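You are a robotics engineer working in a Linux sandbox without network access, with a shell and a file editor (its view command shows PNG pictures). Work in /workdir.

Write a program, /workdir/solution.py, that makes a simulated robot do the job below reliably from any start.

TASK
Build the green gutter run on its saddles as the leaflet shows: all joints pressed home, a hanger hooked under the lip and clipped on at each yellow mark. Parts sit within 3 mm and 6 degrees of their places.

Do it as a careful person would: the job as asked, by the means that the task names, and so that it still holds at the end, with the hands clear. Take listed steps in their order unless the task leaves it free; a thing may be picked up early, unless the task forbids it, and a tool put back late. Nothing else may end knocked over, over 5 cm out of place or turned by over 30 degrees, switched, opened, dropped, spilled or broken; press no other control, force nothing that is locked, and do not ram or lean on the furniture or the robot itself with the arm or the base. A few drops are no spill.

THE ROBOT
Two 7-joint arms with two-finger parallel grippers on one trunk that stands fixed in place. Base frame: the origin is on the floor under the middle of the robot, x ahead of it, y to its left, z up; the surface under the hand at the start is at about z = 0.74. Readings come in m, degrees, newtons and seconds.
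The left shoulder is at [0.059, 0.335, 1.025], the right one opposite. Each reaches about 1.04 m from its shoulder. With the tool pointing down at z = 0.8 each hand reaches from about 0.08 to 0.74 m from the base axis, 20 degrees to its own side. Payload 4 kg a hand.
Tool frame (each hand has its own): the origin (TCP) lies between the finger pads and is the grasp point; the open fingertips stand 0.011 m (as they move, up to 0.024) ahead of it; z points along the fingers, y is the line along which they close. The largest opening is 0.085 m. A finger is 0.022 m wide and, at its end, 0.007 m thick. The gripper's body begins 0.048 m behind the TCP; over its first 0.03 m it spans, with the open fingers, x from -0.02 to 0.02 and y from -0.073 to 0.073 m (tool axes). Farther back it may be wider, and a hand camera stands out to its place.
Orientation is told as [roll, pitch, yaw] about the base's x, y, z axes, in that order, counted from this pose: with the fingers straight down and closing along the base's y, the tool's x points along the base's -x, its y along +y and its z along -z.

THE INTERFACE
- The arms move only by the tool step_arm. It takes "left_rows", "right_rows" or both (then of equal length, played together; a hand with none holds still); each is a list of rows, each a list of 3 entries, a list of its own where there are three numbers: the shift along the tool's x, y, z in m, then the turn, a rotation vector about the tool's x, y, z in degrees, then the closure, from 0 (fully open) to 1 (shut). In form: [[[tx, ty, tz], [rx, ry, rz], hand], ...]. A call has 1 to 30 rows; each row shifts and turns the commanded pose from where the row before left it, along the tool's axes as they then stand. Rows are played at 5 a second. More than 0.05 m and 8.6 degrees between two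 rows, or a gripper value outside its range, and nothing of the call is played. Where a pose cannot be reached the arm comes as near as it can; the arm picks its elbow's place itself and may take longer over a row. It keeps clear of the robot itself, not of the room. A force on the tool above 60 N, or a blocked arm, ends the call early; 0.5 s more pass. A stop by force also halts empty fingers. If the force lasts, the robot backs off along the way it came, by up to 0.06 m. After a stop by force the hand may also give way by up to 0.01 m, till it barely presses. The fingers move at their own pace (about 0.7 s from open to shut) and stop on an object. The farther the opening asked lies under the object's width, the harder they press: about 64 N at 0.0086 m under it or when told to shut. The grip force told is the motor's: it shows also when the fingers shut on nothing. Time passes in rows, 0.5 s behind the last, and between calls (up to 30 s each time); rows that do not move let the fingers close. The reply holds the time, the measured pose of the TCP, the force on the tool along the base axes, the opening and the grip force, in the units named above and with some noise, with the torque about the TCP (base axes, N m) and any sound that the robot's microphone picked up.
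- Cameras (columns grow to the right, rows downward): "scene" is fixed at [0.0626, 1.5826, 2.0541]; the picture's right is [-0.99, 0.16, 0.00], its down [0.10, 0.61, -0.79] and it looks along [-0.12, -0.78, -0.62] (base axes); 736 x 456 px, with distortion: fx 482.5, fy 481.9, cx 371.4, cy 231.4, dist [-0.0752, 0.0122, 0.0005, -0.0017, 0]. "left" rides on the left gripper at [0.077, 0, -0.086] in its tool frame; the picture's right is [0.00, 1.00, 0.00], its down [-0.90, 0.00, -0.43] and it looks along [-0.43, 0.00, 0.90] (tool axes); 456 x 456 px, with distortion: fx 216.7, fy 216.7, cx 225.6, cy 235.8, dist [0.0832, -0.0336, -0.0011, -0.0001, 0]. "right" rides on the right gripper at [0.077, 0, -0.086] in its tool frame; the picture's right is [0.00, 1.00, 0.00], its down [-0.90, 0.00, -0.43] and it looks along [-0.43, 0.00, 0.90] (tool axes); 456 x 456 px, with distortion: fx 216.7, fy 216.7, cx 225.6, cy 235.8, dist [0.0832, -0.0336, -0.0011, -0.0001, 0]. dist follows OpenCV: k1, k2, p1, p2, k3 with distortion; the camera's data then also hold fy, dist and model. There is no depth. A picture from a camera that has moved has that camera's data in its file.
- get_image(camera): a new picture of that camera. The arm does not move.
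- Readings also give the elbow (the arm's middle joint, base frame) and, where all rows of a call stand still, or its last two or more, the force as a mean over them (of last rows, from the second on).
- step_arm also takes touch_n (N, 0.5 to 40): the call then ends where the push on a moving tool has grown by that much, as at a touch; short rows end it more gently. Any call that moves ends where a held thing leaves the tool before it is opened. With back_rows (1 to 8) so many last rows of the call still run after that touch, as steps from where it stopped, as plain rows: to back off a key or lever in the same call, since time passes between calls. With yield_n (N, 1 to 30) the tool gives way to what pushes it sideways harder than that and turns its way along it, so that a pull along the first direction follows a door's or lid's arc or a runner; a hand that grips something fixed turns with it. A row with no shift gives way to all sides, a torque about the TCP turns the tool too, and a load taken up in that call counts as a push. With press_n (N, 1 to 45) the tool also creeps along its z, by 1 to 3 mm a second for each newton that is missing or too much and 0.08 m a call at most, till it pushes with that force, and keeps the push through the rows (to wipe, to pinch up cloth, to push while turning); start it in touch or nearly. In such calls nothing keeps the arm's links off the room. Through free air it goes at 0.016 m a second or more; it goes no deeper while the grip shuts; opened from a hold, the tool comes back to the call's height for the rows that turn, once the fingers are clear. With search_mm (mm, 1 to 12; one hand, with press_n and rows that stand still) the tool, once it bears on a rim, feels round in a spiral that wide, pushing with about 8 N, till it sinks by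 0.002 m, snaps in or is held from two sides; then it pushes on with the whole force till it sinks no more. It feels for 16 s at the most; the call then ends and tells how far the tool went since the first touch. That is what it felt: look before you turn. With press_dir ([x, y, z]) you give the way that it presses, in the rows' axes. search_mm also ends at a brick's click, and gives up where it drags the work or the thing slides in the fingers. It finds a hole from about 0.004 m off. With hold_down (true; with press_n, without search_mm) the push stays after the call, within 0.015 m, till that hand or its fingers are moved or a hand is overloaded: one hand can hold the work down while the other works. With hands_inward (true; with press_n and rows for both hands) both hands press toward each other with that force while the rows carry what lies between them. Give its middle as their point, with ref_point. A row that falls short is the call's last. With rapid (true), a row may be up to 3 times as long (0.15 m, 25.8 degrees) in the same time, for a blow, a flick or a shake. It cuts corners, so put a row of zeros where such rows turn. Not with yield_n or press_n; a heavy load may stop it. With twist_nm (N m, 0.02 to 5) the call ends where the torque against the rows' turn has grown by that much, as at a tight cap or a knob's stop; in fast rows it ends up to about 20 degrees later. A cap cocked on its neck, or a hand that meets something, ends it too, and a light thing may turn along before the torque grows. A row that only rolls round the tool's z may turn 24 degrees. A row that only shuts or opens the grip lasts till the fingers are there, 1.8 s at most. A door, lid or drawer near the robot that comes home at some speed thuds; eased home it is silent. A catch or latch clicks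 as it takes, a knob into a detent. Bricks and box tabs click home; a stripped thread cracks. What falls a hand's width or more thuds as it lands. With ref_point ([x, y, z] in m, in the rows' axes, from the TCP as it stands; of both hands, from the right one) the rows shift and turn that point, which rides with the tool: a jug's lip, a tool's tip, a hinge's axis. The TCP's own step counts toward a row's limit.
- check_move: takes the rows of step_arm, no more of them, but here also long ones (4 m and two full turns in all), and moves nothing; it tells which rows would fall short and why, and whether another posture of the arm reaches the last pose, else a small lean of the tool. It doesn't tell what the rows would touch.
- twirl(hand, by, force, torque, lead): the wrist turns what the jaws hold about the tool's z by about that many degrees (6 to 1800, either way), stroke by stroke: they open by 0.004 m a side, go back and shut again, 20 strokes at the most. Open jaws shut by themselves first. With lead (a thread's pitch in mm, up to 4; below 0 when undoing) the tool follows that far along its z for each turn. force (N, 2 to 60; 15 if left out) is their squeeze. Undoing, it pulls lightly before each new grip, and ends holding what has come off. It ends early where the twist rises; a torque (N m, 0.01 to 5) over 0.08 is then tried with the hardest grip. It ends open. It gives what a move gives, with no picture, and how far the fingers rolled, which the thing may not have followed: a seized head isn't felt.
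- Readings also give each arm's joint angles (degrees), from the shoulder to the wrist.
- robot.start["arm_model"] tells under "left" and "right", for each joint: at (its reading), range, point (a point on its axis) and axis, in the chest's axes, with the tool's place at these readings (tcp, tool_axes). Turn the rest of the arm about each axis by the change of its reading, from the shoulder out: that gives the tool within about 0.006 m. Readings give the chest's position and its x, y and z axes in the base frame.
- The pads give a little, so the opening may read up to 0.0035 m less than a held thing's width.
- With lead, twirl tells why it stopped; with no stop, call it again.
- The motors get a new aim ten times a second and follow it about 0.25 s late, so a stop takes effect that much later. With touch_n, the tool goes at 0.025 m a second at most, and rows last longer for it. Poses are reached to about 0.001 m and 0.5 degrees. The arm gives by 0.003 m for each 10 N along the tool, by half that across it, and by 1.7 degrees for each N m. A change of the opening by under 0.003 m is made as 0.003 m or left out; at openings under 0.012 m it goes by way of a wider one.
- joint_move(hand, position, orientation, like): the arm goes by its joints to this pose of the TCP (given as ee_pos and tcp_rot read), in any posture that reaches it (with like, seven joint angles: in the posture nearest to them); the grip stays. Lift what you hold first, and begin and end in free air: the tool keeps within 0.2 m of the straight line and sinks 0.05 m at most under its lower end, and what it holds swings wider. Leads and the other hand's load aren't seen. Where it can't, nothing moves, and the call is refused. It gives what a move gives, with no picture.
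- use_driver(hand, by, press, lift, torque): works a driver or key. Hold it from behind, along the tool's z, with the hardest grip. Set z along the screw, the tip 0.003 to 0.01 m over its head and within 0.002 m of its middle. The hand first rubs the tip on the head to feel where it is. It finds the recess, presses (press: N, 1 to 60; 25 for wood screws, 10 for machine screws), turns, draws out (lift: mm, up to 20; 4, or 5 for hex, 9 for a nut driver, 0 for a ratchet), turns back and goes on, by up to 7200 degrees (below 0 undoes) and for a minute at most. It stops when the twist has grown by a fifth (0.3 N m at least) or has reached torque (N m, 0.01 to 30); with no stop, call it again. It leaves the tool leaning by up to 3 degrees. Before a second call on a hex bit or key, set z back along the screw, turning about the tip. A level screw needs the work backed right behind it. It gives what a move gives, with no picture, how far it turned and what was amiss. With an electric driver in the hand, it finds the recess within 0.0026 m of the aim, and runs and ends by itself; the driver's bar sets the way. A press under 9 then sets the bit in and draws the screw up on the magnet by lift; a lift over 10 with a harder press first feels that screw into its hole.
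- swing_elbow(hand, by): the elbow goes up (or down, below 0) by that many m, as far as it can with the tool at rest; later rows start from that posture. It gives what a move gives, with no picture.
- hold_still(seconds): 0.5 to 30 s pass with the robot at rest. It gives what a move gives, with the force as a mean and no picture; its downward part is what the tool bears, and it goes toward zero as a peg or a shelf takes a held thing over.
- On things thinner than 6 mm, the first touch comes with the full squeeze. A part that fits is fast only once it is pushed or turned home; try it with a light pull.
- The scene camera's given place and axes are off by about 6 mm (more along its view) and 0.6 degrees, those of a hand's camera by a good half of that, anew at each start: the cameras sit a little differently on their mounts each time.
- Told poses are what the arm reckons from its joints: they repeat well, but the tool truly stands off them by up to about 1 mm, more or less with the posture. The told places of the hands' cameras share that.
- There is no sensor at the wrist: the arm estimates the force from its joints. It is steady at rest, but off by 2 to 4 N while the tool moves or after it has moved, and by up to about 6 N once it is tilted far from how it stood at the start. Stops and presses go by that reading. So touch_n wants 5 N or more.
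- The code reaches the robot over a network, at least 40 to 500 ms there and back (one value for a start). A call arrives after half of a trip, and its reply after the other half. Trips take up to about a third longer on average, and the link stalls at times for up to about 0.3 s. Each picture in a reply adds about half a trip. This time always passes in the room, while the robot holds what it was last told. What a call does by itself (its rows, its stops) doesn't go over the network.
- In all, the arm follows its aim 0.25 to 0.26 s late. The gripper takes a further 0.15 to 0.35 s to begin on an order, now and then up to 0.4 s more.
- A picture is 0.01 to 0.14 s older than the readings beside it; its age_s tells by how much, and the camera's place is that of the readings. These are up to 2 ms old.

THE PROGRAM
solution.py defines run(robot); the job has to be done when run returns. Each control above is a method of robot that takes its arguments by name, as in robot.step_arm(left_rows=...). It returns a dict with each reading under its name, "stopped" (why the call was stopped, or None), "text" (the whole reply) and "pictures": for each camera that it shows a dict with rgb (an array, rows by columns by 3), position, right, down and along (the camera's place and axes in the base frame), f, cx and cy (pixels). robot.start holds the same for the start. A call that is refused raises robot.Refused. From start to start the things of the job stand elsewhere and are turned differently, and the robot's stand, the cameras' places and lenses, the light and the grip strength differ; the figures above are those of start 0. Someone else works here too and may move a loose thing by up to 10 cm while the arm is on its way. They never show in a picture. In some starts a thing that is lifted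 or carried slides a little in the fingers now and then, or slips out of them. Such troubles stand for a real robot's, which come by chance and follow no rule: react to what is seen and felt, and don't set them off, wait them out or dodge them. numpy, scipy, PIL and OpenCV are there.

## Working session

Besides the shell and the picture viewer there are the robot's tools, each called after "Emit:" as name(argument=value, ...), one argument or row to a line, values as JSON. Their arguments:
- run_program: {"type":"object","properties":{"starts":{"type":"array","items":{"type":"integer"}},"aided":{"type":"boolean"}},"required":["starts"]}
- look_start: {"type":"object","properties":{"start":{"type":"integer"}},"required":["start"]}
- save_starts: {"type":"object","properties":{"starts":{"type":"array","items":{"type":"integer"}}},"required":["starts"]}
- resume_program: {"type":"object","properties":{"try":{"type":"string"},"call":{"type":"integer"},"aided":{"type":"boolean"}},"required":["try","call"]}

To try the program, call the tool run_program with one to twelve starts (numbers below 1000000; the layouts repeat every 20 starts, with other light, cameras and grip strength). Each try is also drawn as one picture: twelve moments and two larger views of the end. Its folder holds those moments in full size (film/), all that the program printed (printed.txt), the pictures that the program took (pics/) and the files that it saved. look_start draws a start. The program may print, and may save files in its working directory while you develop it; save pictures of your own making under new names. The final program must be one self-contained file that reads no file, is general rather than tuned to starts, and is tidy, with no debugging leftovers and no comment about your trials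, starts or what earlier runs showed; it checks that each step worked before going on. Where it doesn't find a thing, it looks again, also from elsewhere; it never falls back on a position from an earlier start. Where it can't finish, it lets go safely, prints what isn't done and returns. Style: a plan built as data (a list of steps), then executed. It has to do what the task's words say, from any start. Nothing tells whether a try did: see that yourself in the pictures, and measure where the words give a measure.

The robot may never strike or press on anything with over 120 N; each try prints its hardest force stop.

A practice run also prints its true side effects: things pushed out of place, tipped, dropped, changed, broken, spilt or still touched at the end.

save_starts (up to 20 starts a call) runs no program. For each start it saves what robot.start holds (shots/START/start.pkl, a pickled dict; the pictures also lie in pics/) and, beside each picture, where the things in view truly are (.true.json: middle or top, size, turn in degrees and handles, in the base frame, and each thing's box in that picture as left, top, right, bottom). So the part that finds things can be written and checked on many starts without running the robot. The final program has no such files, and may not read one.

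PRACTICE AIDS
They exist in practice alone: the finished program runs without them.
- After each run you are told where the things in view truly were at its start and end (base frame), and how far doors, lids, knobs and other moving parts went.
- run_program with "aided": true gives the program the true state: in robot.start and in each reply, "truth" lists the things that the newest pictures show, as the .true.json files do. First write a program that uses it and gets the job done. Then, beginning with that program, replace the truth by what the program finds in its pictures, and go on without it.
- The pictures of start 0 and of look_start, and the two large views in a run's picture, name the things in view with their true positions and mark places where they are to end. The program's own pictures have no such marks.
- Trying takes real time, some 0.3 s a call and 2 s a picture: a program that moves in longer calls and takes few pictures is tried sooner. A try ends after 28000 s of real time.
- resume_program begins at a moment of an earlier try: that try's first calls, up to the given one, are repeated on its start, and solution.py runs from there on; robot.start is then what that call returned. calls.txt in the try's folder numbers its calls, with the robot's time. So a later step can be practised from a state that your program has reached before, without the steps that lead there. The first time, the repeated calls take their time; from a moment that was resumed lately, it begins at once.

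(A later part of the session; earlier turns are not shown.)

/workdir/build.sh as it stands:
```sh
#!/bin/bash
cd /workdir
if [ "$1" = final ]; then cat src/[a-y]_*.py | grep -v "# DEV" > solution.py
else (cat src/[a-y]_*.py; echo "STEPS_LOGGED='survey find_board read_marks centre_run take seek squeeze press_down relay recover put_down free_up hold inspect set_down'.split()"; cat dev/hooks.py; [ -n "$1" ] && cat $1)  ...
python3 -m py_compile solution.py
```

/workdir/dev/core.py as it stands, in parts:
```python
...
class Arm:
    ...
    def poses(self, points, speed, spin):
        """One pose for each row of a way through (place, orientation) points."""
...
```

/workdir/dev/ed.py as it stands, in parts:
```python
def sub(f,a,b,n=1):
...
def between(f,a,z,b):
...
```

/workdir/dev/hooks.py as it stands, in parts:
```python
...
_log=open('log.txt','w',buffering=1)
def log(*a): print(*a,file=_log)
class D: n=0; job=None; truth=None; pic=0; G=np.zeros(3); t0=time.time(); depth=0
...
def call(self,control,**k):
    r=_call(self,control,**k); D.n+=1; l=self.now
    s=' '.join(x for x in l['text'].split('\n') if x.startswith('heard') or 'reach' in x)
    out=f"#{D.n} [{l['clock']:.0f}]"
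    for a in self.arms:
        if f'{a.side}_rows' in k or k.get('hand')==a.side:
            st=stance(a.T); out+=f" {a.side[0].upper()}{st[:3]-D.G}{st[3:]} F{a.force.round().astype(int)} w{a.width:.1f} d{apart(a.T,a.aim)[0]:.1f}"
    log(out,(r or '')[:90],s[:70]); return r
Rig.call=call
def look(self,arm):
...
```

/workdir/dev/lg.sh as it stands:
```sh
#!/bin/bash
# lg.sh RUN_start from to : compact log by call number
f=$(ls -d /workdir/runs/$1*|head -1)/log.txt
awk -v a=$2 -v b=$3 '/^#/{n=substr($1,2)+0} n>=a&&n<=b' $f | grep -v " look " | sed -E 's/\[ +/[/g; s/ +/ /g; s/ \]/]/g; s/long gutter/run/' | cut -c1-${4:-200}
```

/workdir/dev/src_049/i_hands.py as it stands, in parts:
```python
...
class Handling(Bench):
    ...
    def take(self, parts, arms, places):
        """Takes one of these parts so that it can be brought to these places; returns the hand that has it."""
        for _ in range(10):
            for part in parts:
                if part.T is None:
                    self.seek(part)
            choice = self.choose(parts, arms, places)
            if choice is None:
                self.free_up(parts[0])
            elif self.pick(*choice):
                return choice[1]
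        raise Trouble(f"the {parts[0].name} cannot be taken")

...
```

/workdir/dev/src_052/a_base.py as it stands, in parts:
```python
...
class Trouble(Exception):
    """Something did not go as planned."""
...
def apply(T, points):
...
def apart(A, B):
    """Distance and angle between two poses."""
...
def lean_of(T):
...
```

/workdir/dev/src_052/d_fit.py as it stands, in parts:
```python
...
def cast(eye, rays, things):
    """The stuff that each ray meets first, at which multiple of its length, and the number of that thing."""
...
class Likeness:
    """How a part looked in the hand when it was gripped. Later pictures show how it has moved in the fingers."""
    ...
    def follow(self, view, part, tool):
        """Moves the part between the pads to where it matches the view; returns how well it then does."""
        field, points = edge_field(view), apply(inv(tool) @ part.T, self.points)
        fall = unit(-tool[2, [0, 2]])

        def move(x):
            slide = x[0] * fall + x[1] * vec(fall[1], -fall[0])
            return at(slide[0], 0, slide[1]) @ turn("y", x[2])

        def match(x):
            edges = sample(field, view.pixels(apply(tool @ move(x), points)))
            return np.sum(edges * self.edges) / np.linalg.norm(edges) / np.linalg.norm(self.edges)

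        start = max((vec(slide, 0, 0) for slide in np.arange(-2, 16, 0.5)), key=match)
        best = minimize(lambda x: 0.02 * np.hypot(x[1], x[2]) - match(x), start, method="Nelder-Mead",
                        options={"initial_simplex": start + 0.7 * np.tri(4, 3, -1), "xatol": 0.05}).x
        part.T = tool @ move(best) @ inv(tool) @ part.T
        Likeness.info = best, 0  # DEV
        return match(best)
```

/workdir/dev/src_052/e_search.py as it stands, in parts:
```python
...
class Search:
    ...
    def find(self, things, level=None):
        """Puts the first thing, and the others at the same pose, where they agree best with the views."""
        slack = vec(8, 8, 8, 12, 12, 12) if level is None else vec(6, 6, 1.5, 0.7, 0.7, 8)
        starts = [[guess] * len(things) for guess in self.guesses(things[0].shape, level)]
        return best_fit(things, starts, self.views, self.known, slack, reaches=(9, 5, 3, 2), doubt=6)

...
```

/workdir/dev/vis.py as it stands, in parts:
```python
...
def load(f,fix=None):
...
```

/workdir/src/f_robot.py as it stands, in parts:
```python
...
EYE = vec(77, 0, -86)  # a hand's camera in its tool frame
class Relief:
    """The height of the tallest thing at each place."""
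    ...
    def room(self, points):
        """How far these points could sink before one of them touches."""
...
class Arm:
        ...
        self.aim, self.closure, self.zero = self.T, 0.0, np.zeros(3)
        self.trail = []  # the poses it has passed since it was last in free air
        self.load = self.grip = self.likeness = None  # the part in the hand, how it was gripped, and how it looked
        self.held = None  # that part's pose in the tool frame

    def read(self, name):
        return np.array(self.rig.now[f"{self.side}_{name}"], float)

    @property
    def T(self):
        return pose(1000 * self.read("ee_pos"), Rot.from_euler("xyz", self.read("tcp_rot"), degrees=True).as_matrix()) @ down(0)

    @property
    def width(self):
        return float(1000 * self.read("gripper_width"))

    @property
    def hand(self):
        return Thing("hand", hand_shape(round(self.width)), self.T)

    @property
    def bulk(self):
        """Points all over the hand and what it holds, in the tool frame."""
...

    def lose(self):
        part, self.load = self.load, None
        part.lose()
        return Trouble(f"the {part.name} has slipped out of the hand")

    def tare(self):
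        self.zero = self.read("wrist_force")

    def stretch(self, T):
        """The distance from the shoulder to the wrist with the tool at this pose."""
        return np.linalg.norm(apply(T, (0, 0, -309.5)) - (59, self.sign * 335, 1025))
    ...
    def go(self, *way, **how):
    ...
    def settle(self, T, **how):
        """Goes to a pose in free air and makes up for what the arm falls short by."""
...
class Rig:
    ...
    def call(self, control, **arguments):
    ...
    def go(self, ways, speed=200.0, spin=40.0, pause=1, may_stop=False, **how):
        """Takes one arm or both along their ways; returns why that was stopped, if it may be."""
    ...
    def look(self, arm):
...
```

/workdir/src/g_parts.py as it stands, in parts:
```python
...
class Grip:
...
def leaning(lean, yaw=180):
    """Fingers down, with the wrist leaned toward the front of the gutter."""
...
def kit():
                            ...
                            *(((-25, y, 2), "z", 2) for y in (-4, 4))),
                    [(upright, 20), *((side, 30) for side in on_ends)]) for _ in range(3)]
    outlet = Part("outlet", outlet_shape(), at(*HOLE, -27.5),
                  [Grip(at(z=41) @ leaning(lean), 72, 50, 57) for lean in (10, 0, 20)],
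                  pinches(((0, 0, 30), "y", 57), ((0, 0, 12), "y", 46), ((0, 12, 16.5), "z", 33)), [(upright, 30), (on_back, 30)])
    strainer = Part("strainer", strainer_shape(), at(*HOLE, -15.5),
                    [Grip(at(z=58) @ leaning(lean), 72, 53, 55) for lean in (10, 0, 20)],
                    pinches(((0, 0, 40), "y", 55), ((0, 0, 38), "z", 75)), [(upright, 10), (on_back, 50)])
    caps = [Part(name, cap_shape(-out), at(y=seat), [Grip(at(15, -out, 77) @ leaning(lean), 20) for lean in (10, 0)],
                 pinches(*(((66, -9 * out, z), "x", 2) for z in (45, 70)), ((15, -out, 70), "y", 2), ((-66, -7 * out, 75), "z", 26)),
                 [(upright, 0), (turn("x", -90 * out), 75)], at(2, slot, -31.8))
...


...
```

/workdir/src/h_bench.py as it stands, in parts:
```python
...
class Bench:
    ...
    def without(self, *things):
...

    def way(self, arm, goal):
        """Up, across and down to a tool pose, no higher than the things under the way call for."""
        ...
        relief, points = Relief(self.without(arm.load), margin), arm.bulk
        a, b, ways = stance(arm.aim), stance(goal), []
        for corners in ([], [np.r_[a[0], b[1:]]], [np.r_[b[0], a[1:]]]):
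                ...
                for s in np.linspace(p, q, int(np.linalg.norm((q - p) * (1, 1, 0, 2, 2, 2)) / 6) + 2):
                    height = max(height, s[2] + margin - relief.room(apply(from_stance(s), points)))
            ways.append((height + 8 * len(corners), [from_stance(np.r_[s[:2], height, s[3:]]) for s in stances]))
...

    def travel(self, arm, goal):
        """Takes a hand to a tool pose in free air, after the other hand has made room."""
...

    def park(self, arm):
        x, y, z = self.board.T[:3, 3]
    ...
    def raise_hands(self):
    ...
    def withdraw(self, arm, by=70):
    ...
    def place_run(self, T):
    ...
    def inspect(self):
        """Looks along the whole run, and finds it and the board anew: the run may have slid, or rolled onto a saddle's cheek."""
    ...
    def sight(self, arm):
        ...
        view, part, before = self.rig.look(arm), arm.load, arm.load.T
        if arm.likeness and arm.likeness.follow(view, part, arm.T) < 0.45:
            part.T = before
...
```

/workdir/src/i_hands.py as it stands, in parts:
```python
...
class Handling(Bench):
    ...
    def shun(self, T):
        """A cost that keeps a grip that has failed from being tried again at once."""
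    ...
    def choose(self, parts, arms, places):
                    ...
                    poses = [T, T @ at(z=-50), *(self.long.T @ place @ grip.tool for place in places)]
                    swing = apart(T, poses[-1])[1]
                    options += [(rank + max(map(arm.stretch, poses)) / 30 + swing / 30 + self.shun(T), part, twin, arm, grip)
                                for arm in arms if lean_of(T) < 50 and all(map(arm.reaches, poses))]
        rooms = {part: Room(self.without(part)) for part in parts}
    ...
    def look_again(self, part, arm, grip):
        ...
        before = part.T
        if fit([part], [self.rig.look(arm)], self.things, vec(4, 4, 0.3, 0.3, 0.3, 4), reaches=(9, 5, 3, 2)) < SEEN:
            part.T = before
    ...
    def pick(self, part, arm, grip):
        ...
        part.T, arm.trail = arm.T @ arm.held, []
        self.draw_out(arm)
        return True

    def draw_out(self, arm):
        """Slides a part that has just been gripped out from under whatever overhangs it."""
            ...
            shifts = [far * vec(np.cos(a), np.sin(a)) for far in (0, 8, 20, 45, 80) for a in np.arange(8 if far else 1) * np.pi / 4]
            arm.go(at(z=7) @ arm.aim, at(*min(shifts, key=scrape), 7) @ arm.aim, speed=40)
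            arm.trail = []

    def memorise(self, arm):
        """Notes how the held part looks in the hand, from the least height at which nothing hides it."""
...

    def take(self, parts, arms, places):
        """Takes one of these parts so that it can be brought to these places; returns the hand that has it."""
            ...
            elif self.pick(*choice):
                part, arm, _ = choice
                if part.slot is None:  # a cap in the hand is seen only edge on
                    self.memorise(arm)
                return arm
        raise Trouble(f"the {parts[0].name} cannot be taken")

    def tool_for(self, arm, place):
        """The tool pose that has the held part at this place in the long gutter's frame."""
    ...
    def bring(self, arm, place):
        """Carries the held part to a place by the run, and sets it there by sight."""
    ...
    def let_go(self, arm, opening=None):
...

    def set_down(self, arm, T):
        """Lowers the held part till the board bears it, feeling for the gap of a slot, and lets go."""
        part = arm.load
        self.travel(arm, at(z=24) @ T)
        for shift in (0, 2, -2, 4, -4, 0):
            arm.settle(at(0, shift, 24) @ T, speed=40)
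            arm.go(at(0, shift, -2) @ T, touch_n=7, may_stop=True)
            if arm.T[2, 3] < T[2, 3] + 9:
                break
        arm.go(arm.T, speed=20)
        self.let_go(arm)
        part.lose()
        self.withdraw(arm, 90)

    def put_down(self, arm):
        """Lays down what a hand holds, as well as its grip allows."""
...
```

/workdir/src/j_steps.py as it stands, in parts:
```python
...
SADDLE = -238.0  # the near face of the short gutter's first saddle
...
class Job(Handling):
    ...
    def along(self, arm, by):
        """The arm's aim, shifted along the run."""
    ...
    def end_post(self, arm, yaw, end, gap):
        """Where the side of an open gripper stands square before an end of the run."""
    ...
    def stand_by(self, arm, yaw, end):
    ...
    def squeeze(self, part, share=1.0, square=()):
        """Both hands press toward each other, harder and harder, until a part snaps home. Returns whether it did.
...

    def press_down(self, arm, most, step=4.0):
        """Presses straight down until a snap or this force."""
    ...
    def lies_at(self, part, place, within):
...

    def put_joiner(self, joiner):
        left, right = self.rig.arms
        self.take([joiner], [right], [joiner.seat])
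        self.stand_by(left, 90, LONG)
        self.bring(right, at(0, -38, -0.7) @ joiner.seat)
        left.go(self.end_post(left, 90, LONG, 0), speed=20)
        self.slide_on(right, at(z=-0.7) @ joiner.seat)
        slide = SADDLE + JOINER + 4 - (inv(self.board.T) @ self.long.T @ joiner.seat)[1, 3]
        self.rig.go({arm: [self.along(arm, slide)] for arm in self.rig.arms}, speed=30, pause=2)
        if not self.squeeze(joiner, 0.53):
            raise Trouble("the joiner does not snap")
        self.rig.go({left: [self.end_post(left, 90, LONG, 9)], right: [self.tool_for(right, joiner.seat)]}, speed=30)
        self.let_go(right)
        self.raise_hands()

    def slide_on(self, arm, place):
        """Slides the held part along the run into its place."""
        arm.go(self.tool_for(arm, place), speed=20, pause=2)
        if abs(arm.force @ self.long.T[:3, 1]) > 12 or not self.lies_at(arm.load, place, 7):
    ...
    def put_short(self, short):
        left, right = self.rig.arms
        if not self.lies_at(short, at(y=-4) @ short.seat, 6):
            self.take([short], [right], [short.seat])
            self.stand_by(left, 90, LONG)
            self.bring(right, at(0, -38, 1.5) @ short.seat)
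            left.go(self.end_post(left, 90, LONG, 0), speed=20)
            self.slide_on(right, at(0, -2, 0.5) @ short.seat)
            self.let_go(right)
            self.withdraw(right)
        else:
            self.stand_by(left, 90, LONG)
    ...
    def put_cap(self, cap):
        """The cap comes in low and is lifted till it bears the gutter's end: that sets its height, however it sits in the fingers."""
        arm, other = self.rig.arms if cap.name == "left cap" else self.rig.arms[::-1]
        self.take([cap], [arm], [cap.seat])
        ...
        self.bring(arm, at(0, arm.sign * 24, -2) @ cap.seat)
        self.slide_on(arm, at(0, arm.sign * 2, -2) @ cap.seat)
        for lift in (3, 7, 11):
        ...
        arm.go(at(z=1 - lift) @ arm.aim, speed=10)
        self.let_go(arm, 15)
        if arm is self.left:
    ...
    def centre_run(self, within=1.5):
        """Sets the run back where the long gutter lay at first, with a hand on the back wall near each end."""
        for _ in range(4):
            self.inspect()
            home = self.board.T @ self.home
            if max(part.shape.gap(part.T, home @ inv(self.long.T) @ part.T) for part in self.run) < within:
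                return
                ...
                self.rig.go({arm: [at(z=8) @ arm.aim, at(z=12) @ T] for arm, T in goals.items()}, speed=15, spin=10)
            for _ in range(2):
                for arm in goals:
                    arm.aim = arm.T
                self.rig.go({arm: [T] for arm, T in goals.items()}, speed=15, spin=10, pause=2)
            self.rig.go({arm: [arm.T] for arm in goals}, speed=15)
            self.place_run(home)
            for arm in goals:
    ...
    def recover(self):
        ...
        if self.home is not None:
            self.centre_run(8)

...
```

```bash
cd /workdir; dev/lg.sh 053_start4 236 319 150 | grep -E "^(#[0-9]+ \[[0-9]+\] L|===|---|!!!)" | cut -c1-110
```

```text
#236 [449] L[24.6 21.9 28.7][-0.1 -0.4 179.8] F[0 0 3] w44.0 d0.4 
#237 [452] L[23.9 23.7 128.6][-0.2 -0.6 179.9] F[0 1 0] w44.0 d1.6 
=== set the strainer into the outlet (state 237)
--- put_strainer ['strainer'] real 595
--- take [] real 595
#238 [454] L[23.8 23.6 128.1][-0.2 -0.6 179.8] F[0 0 0] w85.1 d1.6 
#239 [457] L[2. 346.2 65.2][-6.6 -7.9 141.6] F[2 0 2] w85.1 d1.9 
#241 [459] L[2. 346.2 65.][-6.5 -7.9 141.6] F[2 0 1] w72.3 d0.2 
#242 [460] L[2.1 343.5 62.9][-6.1 -8.1 141.5] F[1 -1 2] w72.3 d0.5 
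#243 [463] L[7.7 339.7 21.7][-6. -8.1 141.6] F[2 -1 1] w72.3 d0.6 
#244 [464] L[7.8 339.6 22.2][-6.1 -8. 141.] F[2 -1 2] w55.7 d0.5 
#246 [469] L[22.6 21.7 157.][0. -9.9 179.7] F[0 1 0] w55.7 d0.8 
#248 [472] L[22.4 22.1 112.3][-0.1 -10.3 180.2] F[2 -1 3] w55.7 d1.1 
#249 [474] L[24.2 22.8 112.5][0. -9.9 180.2] F[2 0 2] w55.7 d0.9 
#251 [475] L[23.5 21.8 113.6][0. -9.9 180.2] F[2 0 2] w55.7 d0.6 
#253 [479] L[23.6 22.9 70.4][-0.1 -10.3 180.2] F[-1 0 -1] w55.7 d0.8 
#254 [480] L[23.7 22.9 70.8][-0.1 -10.3 180.2] F[-1 0 -1] w55.7 d0.7 
#256 [482] L[23.5 21.8 70.7][0.6 -10. 180.2] F[-1 -1 0] w55.7 d0.6 
#257 [484] L[23.4 22.2 43.][0.1 -9.9 179.8] F[0 0 0] w55.7 d0.2 
#258 [485] L[23.5 22.1 43.3][-0. -9.9 179.8] F[0 0 0] w55.7 d0.3 
#260 [487] L[23.5 22.1 43.3][0.1 -9.9 179.8] F[0 0 0] w68.5 d0.3 
#261 [488] L[11.5 22.8 112.7][-0. -10. 179.8] F[1 0 0] w68.5 d0.9 
=== press on the left cap (state 262)
--- put_cap ['left cap'] real 633
--- take [] real 633
#263 [491] L[11.5 22.8 112.3][-0. -9.9 179.8] F[1 0 0] w85.1 d0.8 
#264 [494] L[-45.9 321. 98.2][-30.3 0.2 179.8] F[0 1 0] w85.1 d1.7 
#266 [496] L[9.5 274.5 89.6][-1.1 -10.1 180.5] F[0 0 0] w85.1 d0.4 
#267 [498] L[9.7 274.5 89.9][-1.1 -10.1 180.5] F[0 0 0] w20.0 d0.4 
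#268 [499] L[9.5 274.3 86.6][-0.7 -10. 180.5] F[0 1 0] w20.0 d0.3 
#269 [502] L[17.2 274.3 45.4][-0.7 -9.9 180.5] F[1 2 0] w20.0 d0.5 
#270 [504] L[17.2 273.7 45.5][-1.1 -9.9 180.3] F[1 0 0] w2.4 d0.5 
#276 [517] L[17.5 186.9 75.7][0.1 -9.9 180.3] F[1 1 -1] w2.4 d0.6 
#278 [519] L[17.5 187.1 75.6][0.1 -9.9 180.3] F[1 1 -1] w2.4 d0.7 
#279 [520] L[17.1 185.9 74.4][0.1 -9.9 180.3] F[1 1 0] w2.4 d1.1 
#280 [522] L[17.3 164.2 74.1][-0. -9.9 179.8] F[0 -1 0] w2.4 d1.2 
#281 [524] L[17.6 163. 78.9][-0. -10. 179.8] F[0 -1 -2] w2.4 d1.4 
--- squeeze ['left cap'] real 682
#282 [525] L[17.4 160.7 79.2][0.2 -10. 180.1] F[0 2 -2] w2.4 d1.1 R[13.4 -368.2 -5.2][0.4 -0.1 90.5] F[-2 -3 -
#283 [527] L[17.7 160.4 79.4][0.3 -10. 180.2] F[0 6 -2] w2.4 d4.4 R[13.4 -368. -5.3][0.5 -0.1 90.6] F[-3 -7 -4
#284 [528] L[17.8 159.5 79.3][0.5 -10. 180.3] F[0 10 -2] w2.4 d7.4 R[13.7 -367.8 -5.3][0.6 -0.1 90.6] F[-3 -12
#285 [530] L[17.3 159.6 77.6][0.3 -10. 180.1] F[0 2 -2] w2.4 d1.8 R[14.4 -367.9 -5.3][0.7 -0.2 90.6] F[-3 -2 -
#286 [531] L[17.5 159.5 77.2][0.2 -10. 180.1] F[-1 3 -1] w2.4 d0.3 
#287 [533] L[17.8 158.8 76.4][0.2 -10. 180.1] F[0 0 -1] w14.7 d1.1 
#289 [536] L[17.2 158.9 139.4][0.2 -10. 180.1] F[0 0 -1] w14.7 d1.0 R[14.8 -377.9 139.3][0.7 -0.2 90.6] F[0 -1
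=== press on the right cap (state 289)
--- put_cap ['right cap'] real 703
--- take [] real 703
--- hold ['left'] real 713
#297 [553] L[17.2 158.9 139.2][0.2 -10. 180.1] F[0 0 -1] w85.1 d0.2 
#298 [554] L[17.1 162.6 122.4][0.3 0.1 180.1] F[0 1 -1] w85.1 d0.5 
#300 [557] L[17.1 162.5 122.8][0.3 0.1 180.1] F[0 0 -1] w19.5 d0.4 
#301 [558] L[17. 163. 125.7][-0.1 -0.2 180.4] F[-2 0 -2] w19.5 d0.4 
#302 [561] L[16.8 162.4 78.1][-0.1 -0.1 180.4] F[0 0 0] w19.5 d0.4 
#303 [562] L[17.2 161.9 78.3][-0. 0.1 180.1] F[0 -1 -1] w2.4 d0.9 
--- squeeze ['right cap'] real 754
#309 [572] L[17.4 163.2 77.9][-0.1 0.1 180.1] F[0 4 0] w2.4 d1.9 R[18.7 -353.3 79.][-0.2 -10.1 180.1] F[1 -5 -
#310 [573] L[17.6 162.9 77.9][-0. 0.1 180.2] F[-1 9 0] w2.4 d4.7 R[19.2 -353.6 78.7][-0.3 -10. 180.] F[1 -9 -3
#311 [575] L[17.7 162.7 78.][0.2 0.2 180.3] F[-1 12 0] w2.4 d7.6 R[19.3 -353.8 78.3][-0.2 -9.9 180.1] F[0 -13 
#312 [576] L[17.8 162.7 78.][0.3 0.2 180.4] F[-1 15 0] w2.9 d10.6 R[19.4 -353.6 78.3][-0.4 -9.8 180.1] F[-1 -1
#313 [578] L[17.7 162.4 78.1][0.4 0.1 180.5] F[-1 20 0] w2.9 d14.0 R[19.4 -353.5 77.7][-0.3 -10.1 180.1] F[0 -
#314 [580] L[17.6 161.9 78.][0.5 0.2 180.6] F[-1 23 0] w2.9 d17.4 R[19.5 -352.8 77.2][-0.4 -10. 180.1] F[1 -23
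#315 [581] L[17.4 162.2 77.9][0.2 0.1 180.2] F[0 4 1] w2.4 d0.4 R[19.4 -352.9 77.][-0.3 -10.1 180.1] F[2 -3 -1
#318 [586] L[17.9 161.7 78.3][0.6 0.2 180.7] F[-1 2 1] w14.7 d0.5 
#319 [587] L[17.7 161.3 139.2][0.6 0.2 180.7] F[0 0 1] w14.7 d0.9 R[19. -352.7 139.1][-0.1 -10.1 180.1] F[-1 0
=== set the run in its place on the saddles (state 319)
--- centre_run [] real 791
--- inspect [] real 791
```

View /workdir/runs/053_start4/film.png

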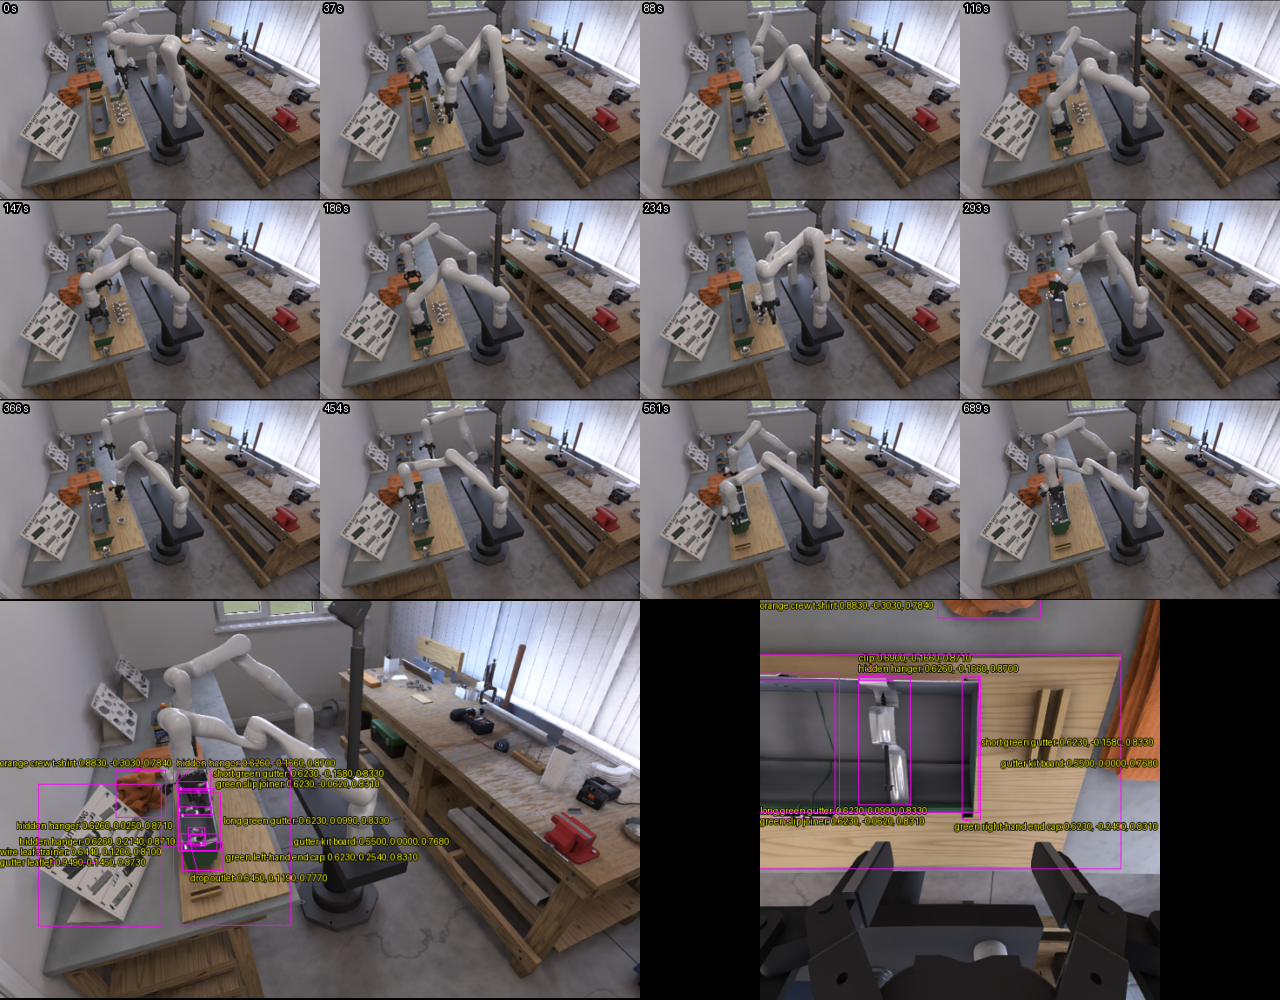

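```bash
cd /workdir; dev/lg.sh 053_start4 96 205 150 | grep -E "^(#[0-9]+ \[[0-9]+\] [LR]|===|--- seek|!!!)" | awk 'NR%2==1 || /===/' | cut -c1-90
```

```text
#96 [213] L[10.6 183.9 139.][-0.9 -0.1 89.6] F[1 0 0] w85.1 d0.8 R[12. -374.7 139.2][0.3 0
=== find the yellow marks (state 96)
#97 [217] R[-90.9 -255.5 122.5][-0.1 -34.9 179.7] F[-2 -3 0] w85.1 d1.1 
=== hook and clip on hanger 1 (state 98)
#99 [222] L[-190.4 352.1 249.9][-0. 0. 180.1] F[0 0 0] w85.1 d0.4 
#102 [227] R[-168.8 -8.7 35.7][-0.1 -15. 180.2] F[-1 0 -3] w40.0 d0.4 
#104 [230] R[-168.7 -9. 33.1][-0.1 -14.9 180.3] F[-1 -1 -3] w40.0 d0.9 
#106 [234] R[-158.5 -9.4 -6.7][-0.1 -15. 180.2] F[-1 -1 0] w22.1 d0.7 
#110 [242] R[16.3 -264.2 161.4][0.3 -45.2 180.3] F[0 -3 -2] w22.1 d0.7 
#112 [244] R[10.5 -264. 114.3][0.2 -44.9 179.9] F[0 2 3] w22.1 d0.6 
#115 [247] R[10.5 -264.5 114.5][0.3 -45.1 180.3] F[0 1 2] w22.1 d1.2 
#118 [253] R[-0.8 -264.6 105.9][0.1 -30.2 180.] F[1 0 -1] w22.1 d0.5 
#121 [256] R[2. -264.5 98.6][0. -22.9 180.] F[-1 -1 1] w22.1 d0.5 
#123 [260] R[8.5 -264.4 91.1][0.1 -15.2 180.1] F[-2 1 4] w22.1 d1.5 
#125 [262] R[8.6 -264.4 90.8][0.1 -15.1 180.1] F[-5 0 19] w22.1 d10.9 
#127 [265] R[8.9 -264.3 90.5][0.1 -15.2 180.1] F[-8 -2 34] w22.1 d20.6 
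#130 [269] R[7.8 -265.8 90.3][0.1 -15. 179.9] F[2 1 1] w40.8 d1.9 
=== hook and clip on hanger 2 (state 131)
#133 [278] L[-165.7 -84.5 36.1][0.2 -9.8 180.] F[1 0 0] w85.1 d1.1 
#136 [281] L[-165.1 -83.7 34.8][0. -10.4 180.] F[1 -1 0] w39.7 d0.9 
#138 [285] L[-158.9 -83.9 -7.3][0. -10.3 180.] F[0 0 2] w39.7 d0.5 
#141 [292] L[14.9 -75.8 160.7][-0. -39.6 180.1] F[2 -1 1] w22.1 d0.3 
#144 [295] L[9.5 -73.9 115.1][0.1 -40.3 180.] F[-1 1 1] w22.1 d0.6 
#147 [299] L[-6.5 -75.2 115.7][0.2 -39.7 180.5] F[2 2 2] w22.1 d0.7 
#151 [304] L[-2.3 -74.7 104.9][-0.2 -24.9 180.6] F[3 0 -1] w22.1 d1.4 
#153 [307] L[6.2 -74.7 96.][-0.3 -14.2 180.3] F[-1 2 3] w22.1 d2.6 
#155 [310] L[9.5 -73.9 90.][-0.5 -10. 180.2] F[0 1 8] w22.1 d5.7 
#157 [313] L[9.7 -74.1 89.4][-0.6 -9.8 180.1] F[-5 3 21] w22.1 d15.1 
#159 [316] L[9.8 -74.5 89.1][-0.5 -10.2 180.2] F[-9 5 34] w22.1 d24.8 
#162 [320] L[10.1 -72.6 88.4][-0.7 -10.1 180.3] F[1 1 0] w40.8 d2.0 
=== hook and clip on hanger 3 (state 163)
#165 [326] L[-164.7 -160. 36.9][0.1 -9.9 179.9] F[1 2 0] w85.1 d1.1 
#167 [328] R[-189.3 -547.7 249.6][-0.2 -0.3 180.1] F[0 2 1] w85.1 d0.8 
#169 [338] R[-162.5 -244.5 159.][15. 0.2 270.2] F[-1 2 1] w85.1 d0.9 
#173 [347] R[-162.2 -73.6 159.3][-14.9 -0.2 90.1] F[0 1 0] w85.1 d0.5 
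#176 [360] L[-174.2 -231.3 34.9][4.1 -14.6 195.4] F[1 0 -1] w85.1 d2.1 
#179 [364] L[-174.3 -229.8 33.9][4.3 -14.1 195.5] F[1 0 -1] w39.7 d0.5 
#181 [368] L[-164.6 -227.5 -7.][3.5 -14.4 195.] F[1 1 -1] w22.1 d0.5 
#185 [376] L[17.2 115.8 161.7][0.1 -45.1 180.] F[2 0 0] w22.1 d1.3 
#187 [379] L[9.6 114.7 114.3][0.2 -44.6 179.9] F[0 0 0] w22.1 d1.2 
#190 [383] L[-4.9 114.2 116.2][0.1 -45.1 180.] F[-1 1 2] w22.1 d0.7 
#194 [388] L[-2.3 114.9 105.4][0.4 -30.3 180.3] F[0 0 -1] w22.1 d1.1 
#196 [391] L[7. 115.4 96.1][0.2 -19.8 180.4] F[-3 2 5] w22.1 d2.6 
#198 [394] L[9.6 115.6 90.7][0.2 -15.4 180.4] F[-5 2 12] w22.1 d6.5 
#200 [397] L[9.8 115.4 89.9][0.1 -15.3 180.4] F[-8 1 27] w22.1 d15.7 
#202 [400] L[9.7 115.5 90.1][0.1 -15.5 180.3] F[-2 1 3] w22.1 d0.4 
#205 [404] L[-9. 115.5 157.][0.1 -15.8 180.6] F[0 3 -2] w39.7 d0.6 
=== press the outlet into its hole (state 205)
```

```bash
cd /workdir; cat > /tmp/e.py <<'E'
exec(open('/workdir/dev/ed.py').read())
# posture
sub('src/f_robot.py','''    def lose(self):
        part, self.load''','''    @property
    def twisted(self):
        """Whether the arm has drifted far from its working posture."""
        return abs(self.read("joint angles")[2]) > 100 or self.read("joint angles")[5] < 10

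    def lose(self):
        part, self.load''')
sub('src/f_robot.py','''    def tare(self):
        self.zero = self.read("wrist_force")
''','''    def tare(self):
        if np.linalg.norm(self.read("wrist_force")) > 14:
            raise Trouble(f"the {self.side} hand bears on something")
        self.zero = self.read("wrist_force")
''')
between('src/h_bench.py','    def way(self, arm, goal):','        a, b, ways =','''    def way(self, arm, goal, sag=0):
        """Up, across and down to a tool pose, no higher than the things under the way call for."""
        margin = 6 if arm.load else 16
        relief, points = Relief(self.without(arm.load), margin), arm.bulk
''')
sub('src/h_bench.py',"height = max(height, s[2] + margin - relief","height = max(height, s[2] + margin + sag - relief")
between('src/h_bench.py','    def travel(self, arm, goal):','    def park(self','''    def travel(self, arm, goal, sag=0):
        """Takes a hand to a tool pose in free air, after the other hand has made room.

        sag is how much lower than believed its load may hang."""
        other = self.right if arm is self.left else self.left
        if not other.load and other not in self.posted and arm.sign * (goal[1, 3] - other.T[1, 3]) < 300:
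            self.park(other)
        for afresh in (arm.twisted and not arm.load, True):
            if afresh:
                arm.go(at(z=max(0, self.level + 310 - arm.T[2, 3])) @ arm.aim)
                self.unwind(arm)
            try:
                arm.go(*self.way(arm, goal, sag), speed=150 if arm.load else 220)
            finally:
                arm.aim, arm.trail = arm.T, []
            if apart(arm.T, goal)[0] < 8 and apart(arm.T, goal)[1] < 4:
                return
            if afresh or "out of reach" not in self.rig.now["text"]:
                break
        raise Trouble(f"the {arm.side} hand does not reach its place")

    def unwind(self, arm):
        """Brings an arm to the posture in which its wrist can turn the tool freely both ways."""
        for x, y, z, lean in ((0.55, 0.22, 1.1, 15), (0.45, 0.3, 1.08, 0), (0.5, 0.35, 1.15, 0), (0.55, 0.4, 1.05, 10)):
            try:
                self.rig.call("joint_move", hand=arm.side, position=[x, arm.sign * y, z], orientation=[0, -lean, 180],
                              like=[0, 15, 0, 85, 0, 80, 0])
            except self.rig.robot.Refused:
                continue
            arm.aim, arm.trail = arm.T, []
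            return
        raise Trouble(f"the {arm.side} arm finds no way to its working posture")

''')
# choice of the nearest part
sub('src/i_hands.py','''                    swing = apart(T, poses[-1])[1]
                    options += [(rank + max(map(arm.stretch, poses)) / 30 + swing / 30 + self.shun(T), part, twin, arm, grip)
                                for arm in arms if lean_of(T) < 50 and all(map(arm.reaches, poses))]''','''                    cost = rank + sum(apart(T, poses[-1])) / 30 + self.shun(T)
                    options += [(cost + max(map(arm.stretch, poses)) / 30, part, twin, arm, grip)
                                for arm in arms if lean_of(T) < 50 and all(map(arm.reaches, poses))]''')
# reference picture before the lift
sub('src/i_hands.py','''        self.draw_out(arm)
        return True
''','''        self.lift_off(arm)
        return True
''')
between('src/i_hands.py','    def memorise(self, arm):','    def take(self','''    def lift_off(self, arm):
        """Notes how a part that has just been gripped looks in the hand: before it can slide, unless it is hidden there."""

        def in_view(lift):
            eye = apply(arm.T, EYE)
            rays = apply(arm.load.T, arm.load.shape.cloud[::5]) - eye
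            return np.mean(cast(eye + (0, 0, lift), rays, self.without(arm.load))[1] < 0.95) < 0.15

        if in_view(0):
            arm.likeness = Likeness(self.rig.look(arm), arm.load)
        self.draw_out(arm)
        if arm.likeness is None:
            arm.go(at(z=next(filter(in_view, range(0, 120, 10)), 120) + 10) @ arm.aim, speed=100)
            arm.likeness = Likeness(self.rig.look(arm), arm.load)
        arm.trail = []

''')
sub('src/i_hands.py',''' @ arm.aim, speed=40)
            arm.trail = []
''',''' @ arm.aim, speed=40)
''')
sub('src/i_hands.py','''                part, arm, _ = choice
                if part.slot is None:  # a cap in the hand is seen only edge on
                    self.memorise(arm)
                return arm
''','''                return choice[1]
''')
between('src/i_hands.py','    def set_down(self, arm, T):','    def put_down(self','''    def set_down(self, arm, T):
        """Lowers the held part till the board bears it, feeling for the gap of a slot, and lets go."""
        part = arm.load
        self.travel(arm, at(z=55) @ T, sag=35)
        for shift in (0,) if part.slot is None else (0, 2, -2, 4, -4, 0):
            arm.settle(at(0, shift, min(arm.T[2, 3] - T[2, 3] + 10, 55)) @ T, speed=40)
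            arm.go(at(0, shift, -2) @ T, touch_n=7, may_stop=True)
            if arm.T[2, 3] < T[2, 3] + 9:
                break
        arm.go(arm.T, speed=20)
        self.let_go(arm)
        part.lose()
        self.withdraw(arm, 90)

''')
sub('src/h_bench.py',"if arm.likeness and arm.likeness.follow(","if arm.likeness.follow(")
sub('src/g_parts.py',"[Grip(at(15, -out, 77) @ leaning(lean), 20) for lean in (10, 0)]","[Grip(at(20, -out, 77) @ leaning(0), 20)]")
sub('src/e_search.py',"vec(6, 6, 1.5, 0.7, 0.7, 8)","vec(6, 6, 0.1, 0.5, 0.5, 8)")
sub('src/i_hands.py',"vec(4, 4, 0.3, 0.3, 0.3, 4), reaches","vec(4, 4, 0.1, 0.3, 0.3, 4), reaches")
sub('src/d_fit.py',"for slide in np.arange(-2, 16, 0.5)","for slide in np.arange(-2, 36, 0.5)")
# joiner
between('src/j_steps.py','    def put_joiner(self, joiner):','    def slide_on','''    def put_joiner(self, joiner):
        """The joiner is held by its lip, and a saddle backs its floor against the other hand's push."""
        left, right = self.rig.arms
        self.take([joiner], [right], [joiner.seat])
        self.stand_by(left, 90, LONG)
        self.bring(right, at(0, -38, -2) @ joiner.seat)
        left.go(self.end_post(left, 90, LONG, 0), speed=20)
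        self.slide_on(right, at(z=-2) @ joiner.seat)
        slide = SADDLE + JOINER + 4 - (inv(self.board.T) @ self.long.T @ joiner.seat)[1, 3]
        self.rig.go({arm: [self.along(arm, slide)] for arm in self.rig.arms}, speed=30, pause=2)
        self.press_home(right, joiner, share=0.53)
        self.place_run(self.board.T @ self.home)
        self.rig.go({left: [self.end_post(left, 90, LONG, 12)], right: [self.tool_for(right, joiner.seat)]}, speed=30)
        right.settle(self.tool_for(right, joiner.seat))
        self.let_go(right)
        self.raise_hands()

''')
sub('src/j_steps.py','''    def press_down(self, arm, most''','''    def press_home(self, arm, part, **how):
        """Lifts a sleeve that has come in low till it bears the gutter's end, which sets its height, and presses it on."""
        for _ in range(3):
            arm.go(at(z=4.5) @ arm.aim, speed=10)
            if self.squeeze(part, **how):
                return
        raise Trouble(f"the {part.name} does not snap")

    def press_down(self, arm, most''')
between('src/j_steps.py','        self.slide_on(arm, at(0, arm.sign * 2, -2) @ cap.seat)','        self.let_go(arm, 15)','''        self.slide_on(arm, at(0, arm.sign * 1.5, -2) @ cap.seat)
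        low = arm.T[2, 3]
        self.press_home(arm, cap, square=[arm])
        arm.go(at(z=low + 3 - arm.T[2, 3]) @ arm.aim, speed=10)
''')
sub('src/j_steps.py','''        """The cap comes in low and is lifted till it bears the gutter's end: that sets its height, however it sits in the fingers."""
''','')
sub('src/j_steps.py','''        if not self.lies_at(short, at(y=-4) @ short.seat, 6):
            self.take([short], [right], [short.seat])
            self.stand_by(left, 90, LONG)
            self.bring(right, at(0, -38, 1.5) @ short.seat)
''','''        if not self.lies_at(short, at(y=-4) @ short.seat, 6):
            self.centre_run(2.5)
            self.take([short], [right], [short.seat])
            self.stand_by(left, 90, LONG)
            self.bring(right, at(0, -38, 16) @ short.seat)
            right.go(self.tool_for(right, at(0, -38, 1.5) @ short.seat), touch_n=8, may_stop=True)
            if not self.lies_at(short, at(y=-38) @ short.seat, 5):
                raise Trouble("the short gutter does not sink into its saddles")
''')
sub('src/j_steps.py','''            for _ in range(2):
                for arm in goals:
                    arm.aim = arm.T
                self.rig.go({arm: [T] for arm, T in goals.items()}, speed=15, spin=10, pause=2)
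            self.rig.go({arm: [arm.T] for arm in goals}, speed=15)
''','''            for _ in range(5):
                for arm in goals:
                    arm.aim = arm.T
                self.rig.go({arm: [T] for arm, T in goals.items()}, speed=15, spin=10, pause=2)
                if max(apart(arm.T, T)[0] for arm, T in goals.items()) < 0.7:
                    break
''')
sub('src/j_steps.py','''        for _ in range(4):
            self.inspect()
            home = self.board.T @ self.home
            if max(part.shape.gap(part.T, home @ inv(self.long.T) @ part.T) for part in self.run) < within:''','''        for leeway in (0, 0.5, 1, 1.5):
            self.inspect()
            home = self.board.T @ self.home
            if max(part.shape.gap(part.T, home @ inv(self.long.T) @ part.T) for part in self.run) < within + leeway:''')
sub('src/j_steps.py',"self.centre_run(8)","self.centre_run(6)")
sub('dev/hooks.py',"d{apart(a.T,a.aim)[0]:.1f}\"","d{apart(a.T,a.aim)[0]:.1f}\"\n            J.write(f\"{D.n} {a.side} {a.read('joint angles')} {a.read('elbow')*1000} {a.read('wrist_force')}\\n\")")
sub('dev/hooks.py',"def log(*a)","J=open('joints.txt','w',buffering=1)\ndef log(*a)")
E
python3 /tmp/e.py; ./build.sh; grep -n "HARDEST" src/*.py
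```

```text
src/j_steps.py:6:HARDEST = 50.0  # the most that a joint is pressed with
src/j_steps.py:66:            for want in np.arange(5, HARDEST + 12, 4.0).clip(None, HARDEST):
src/j_steps.py:227:        if not self.press_down(arm, HARDEST):
```

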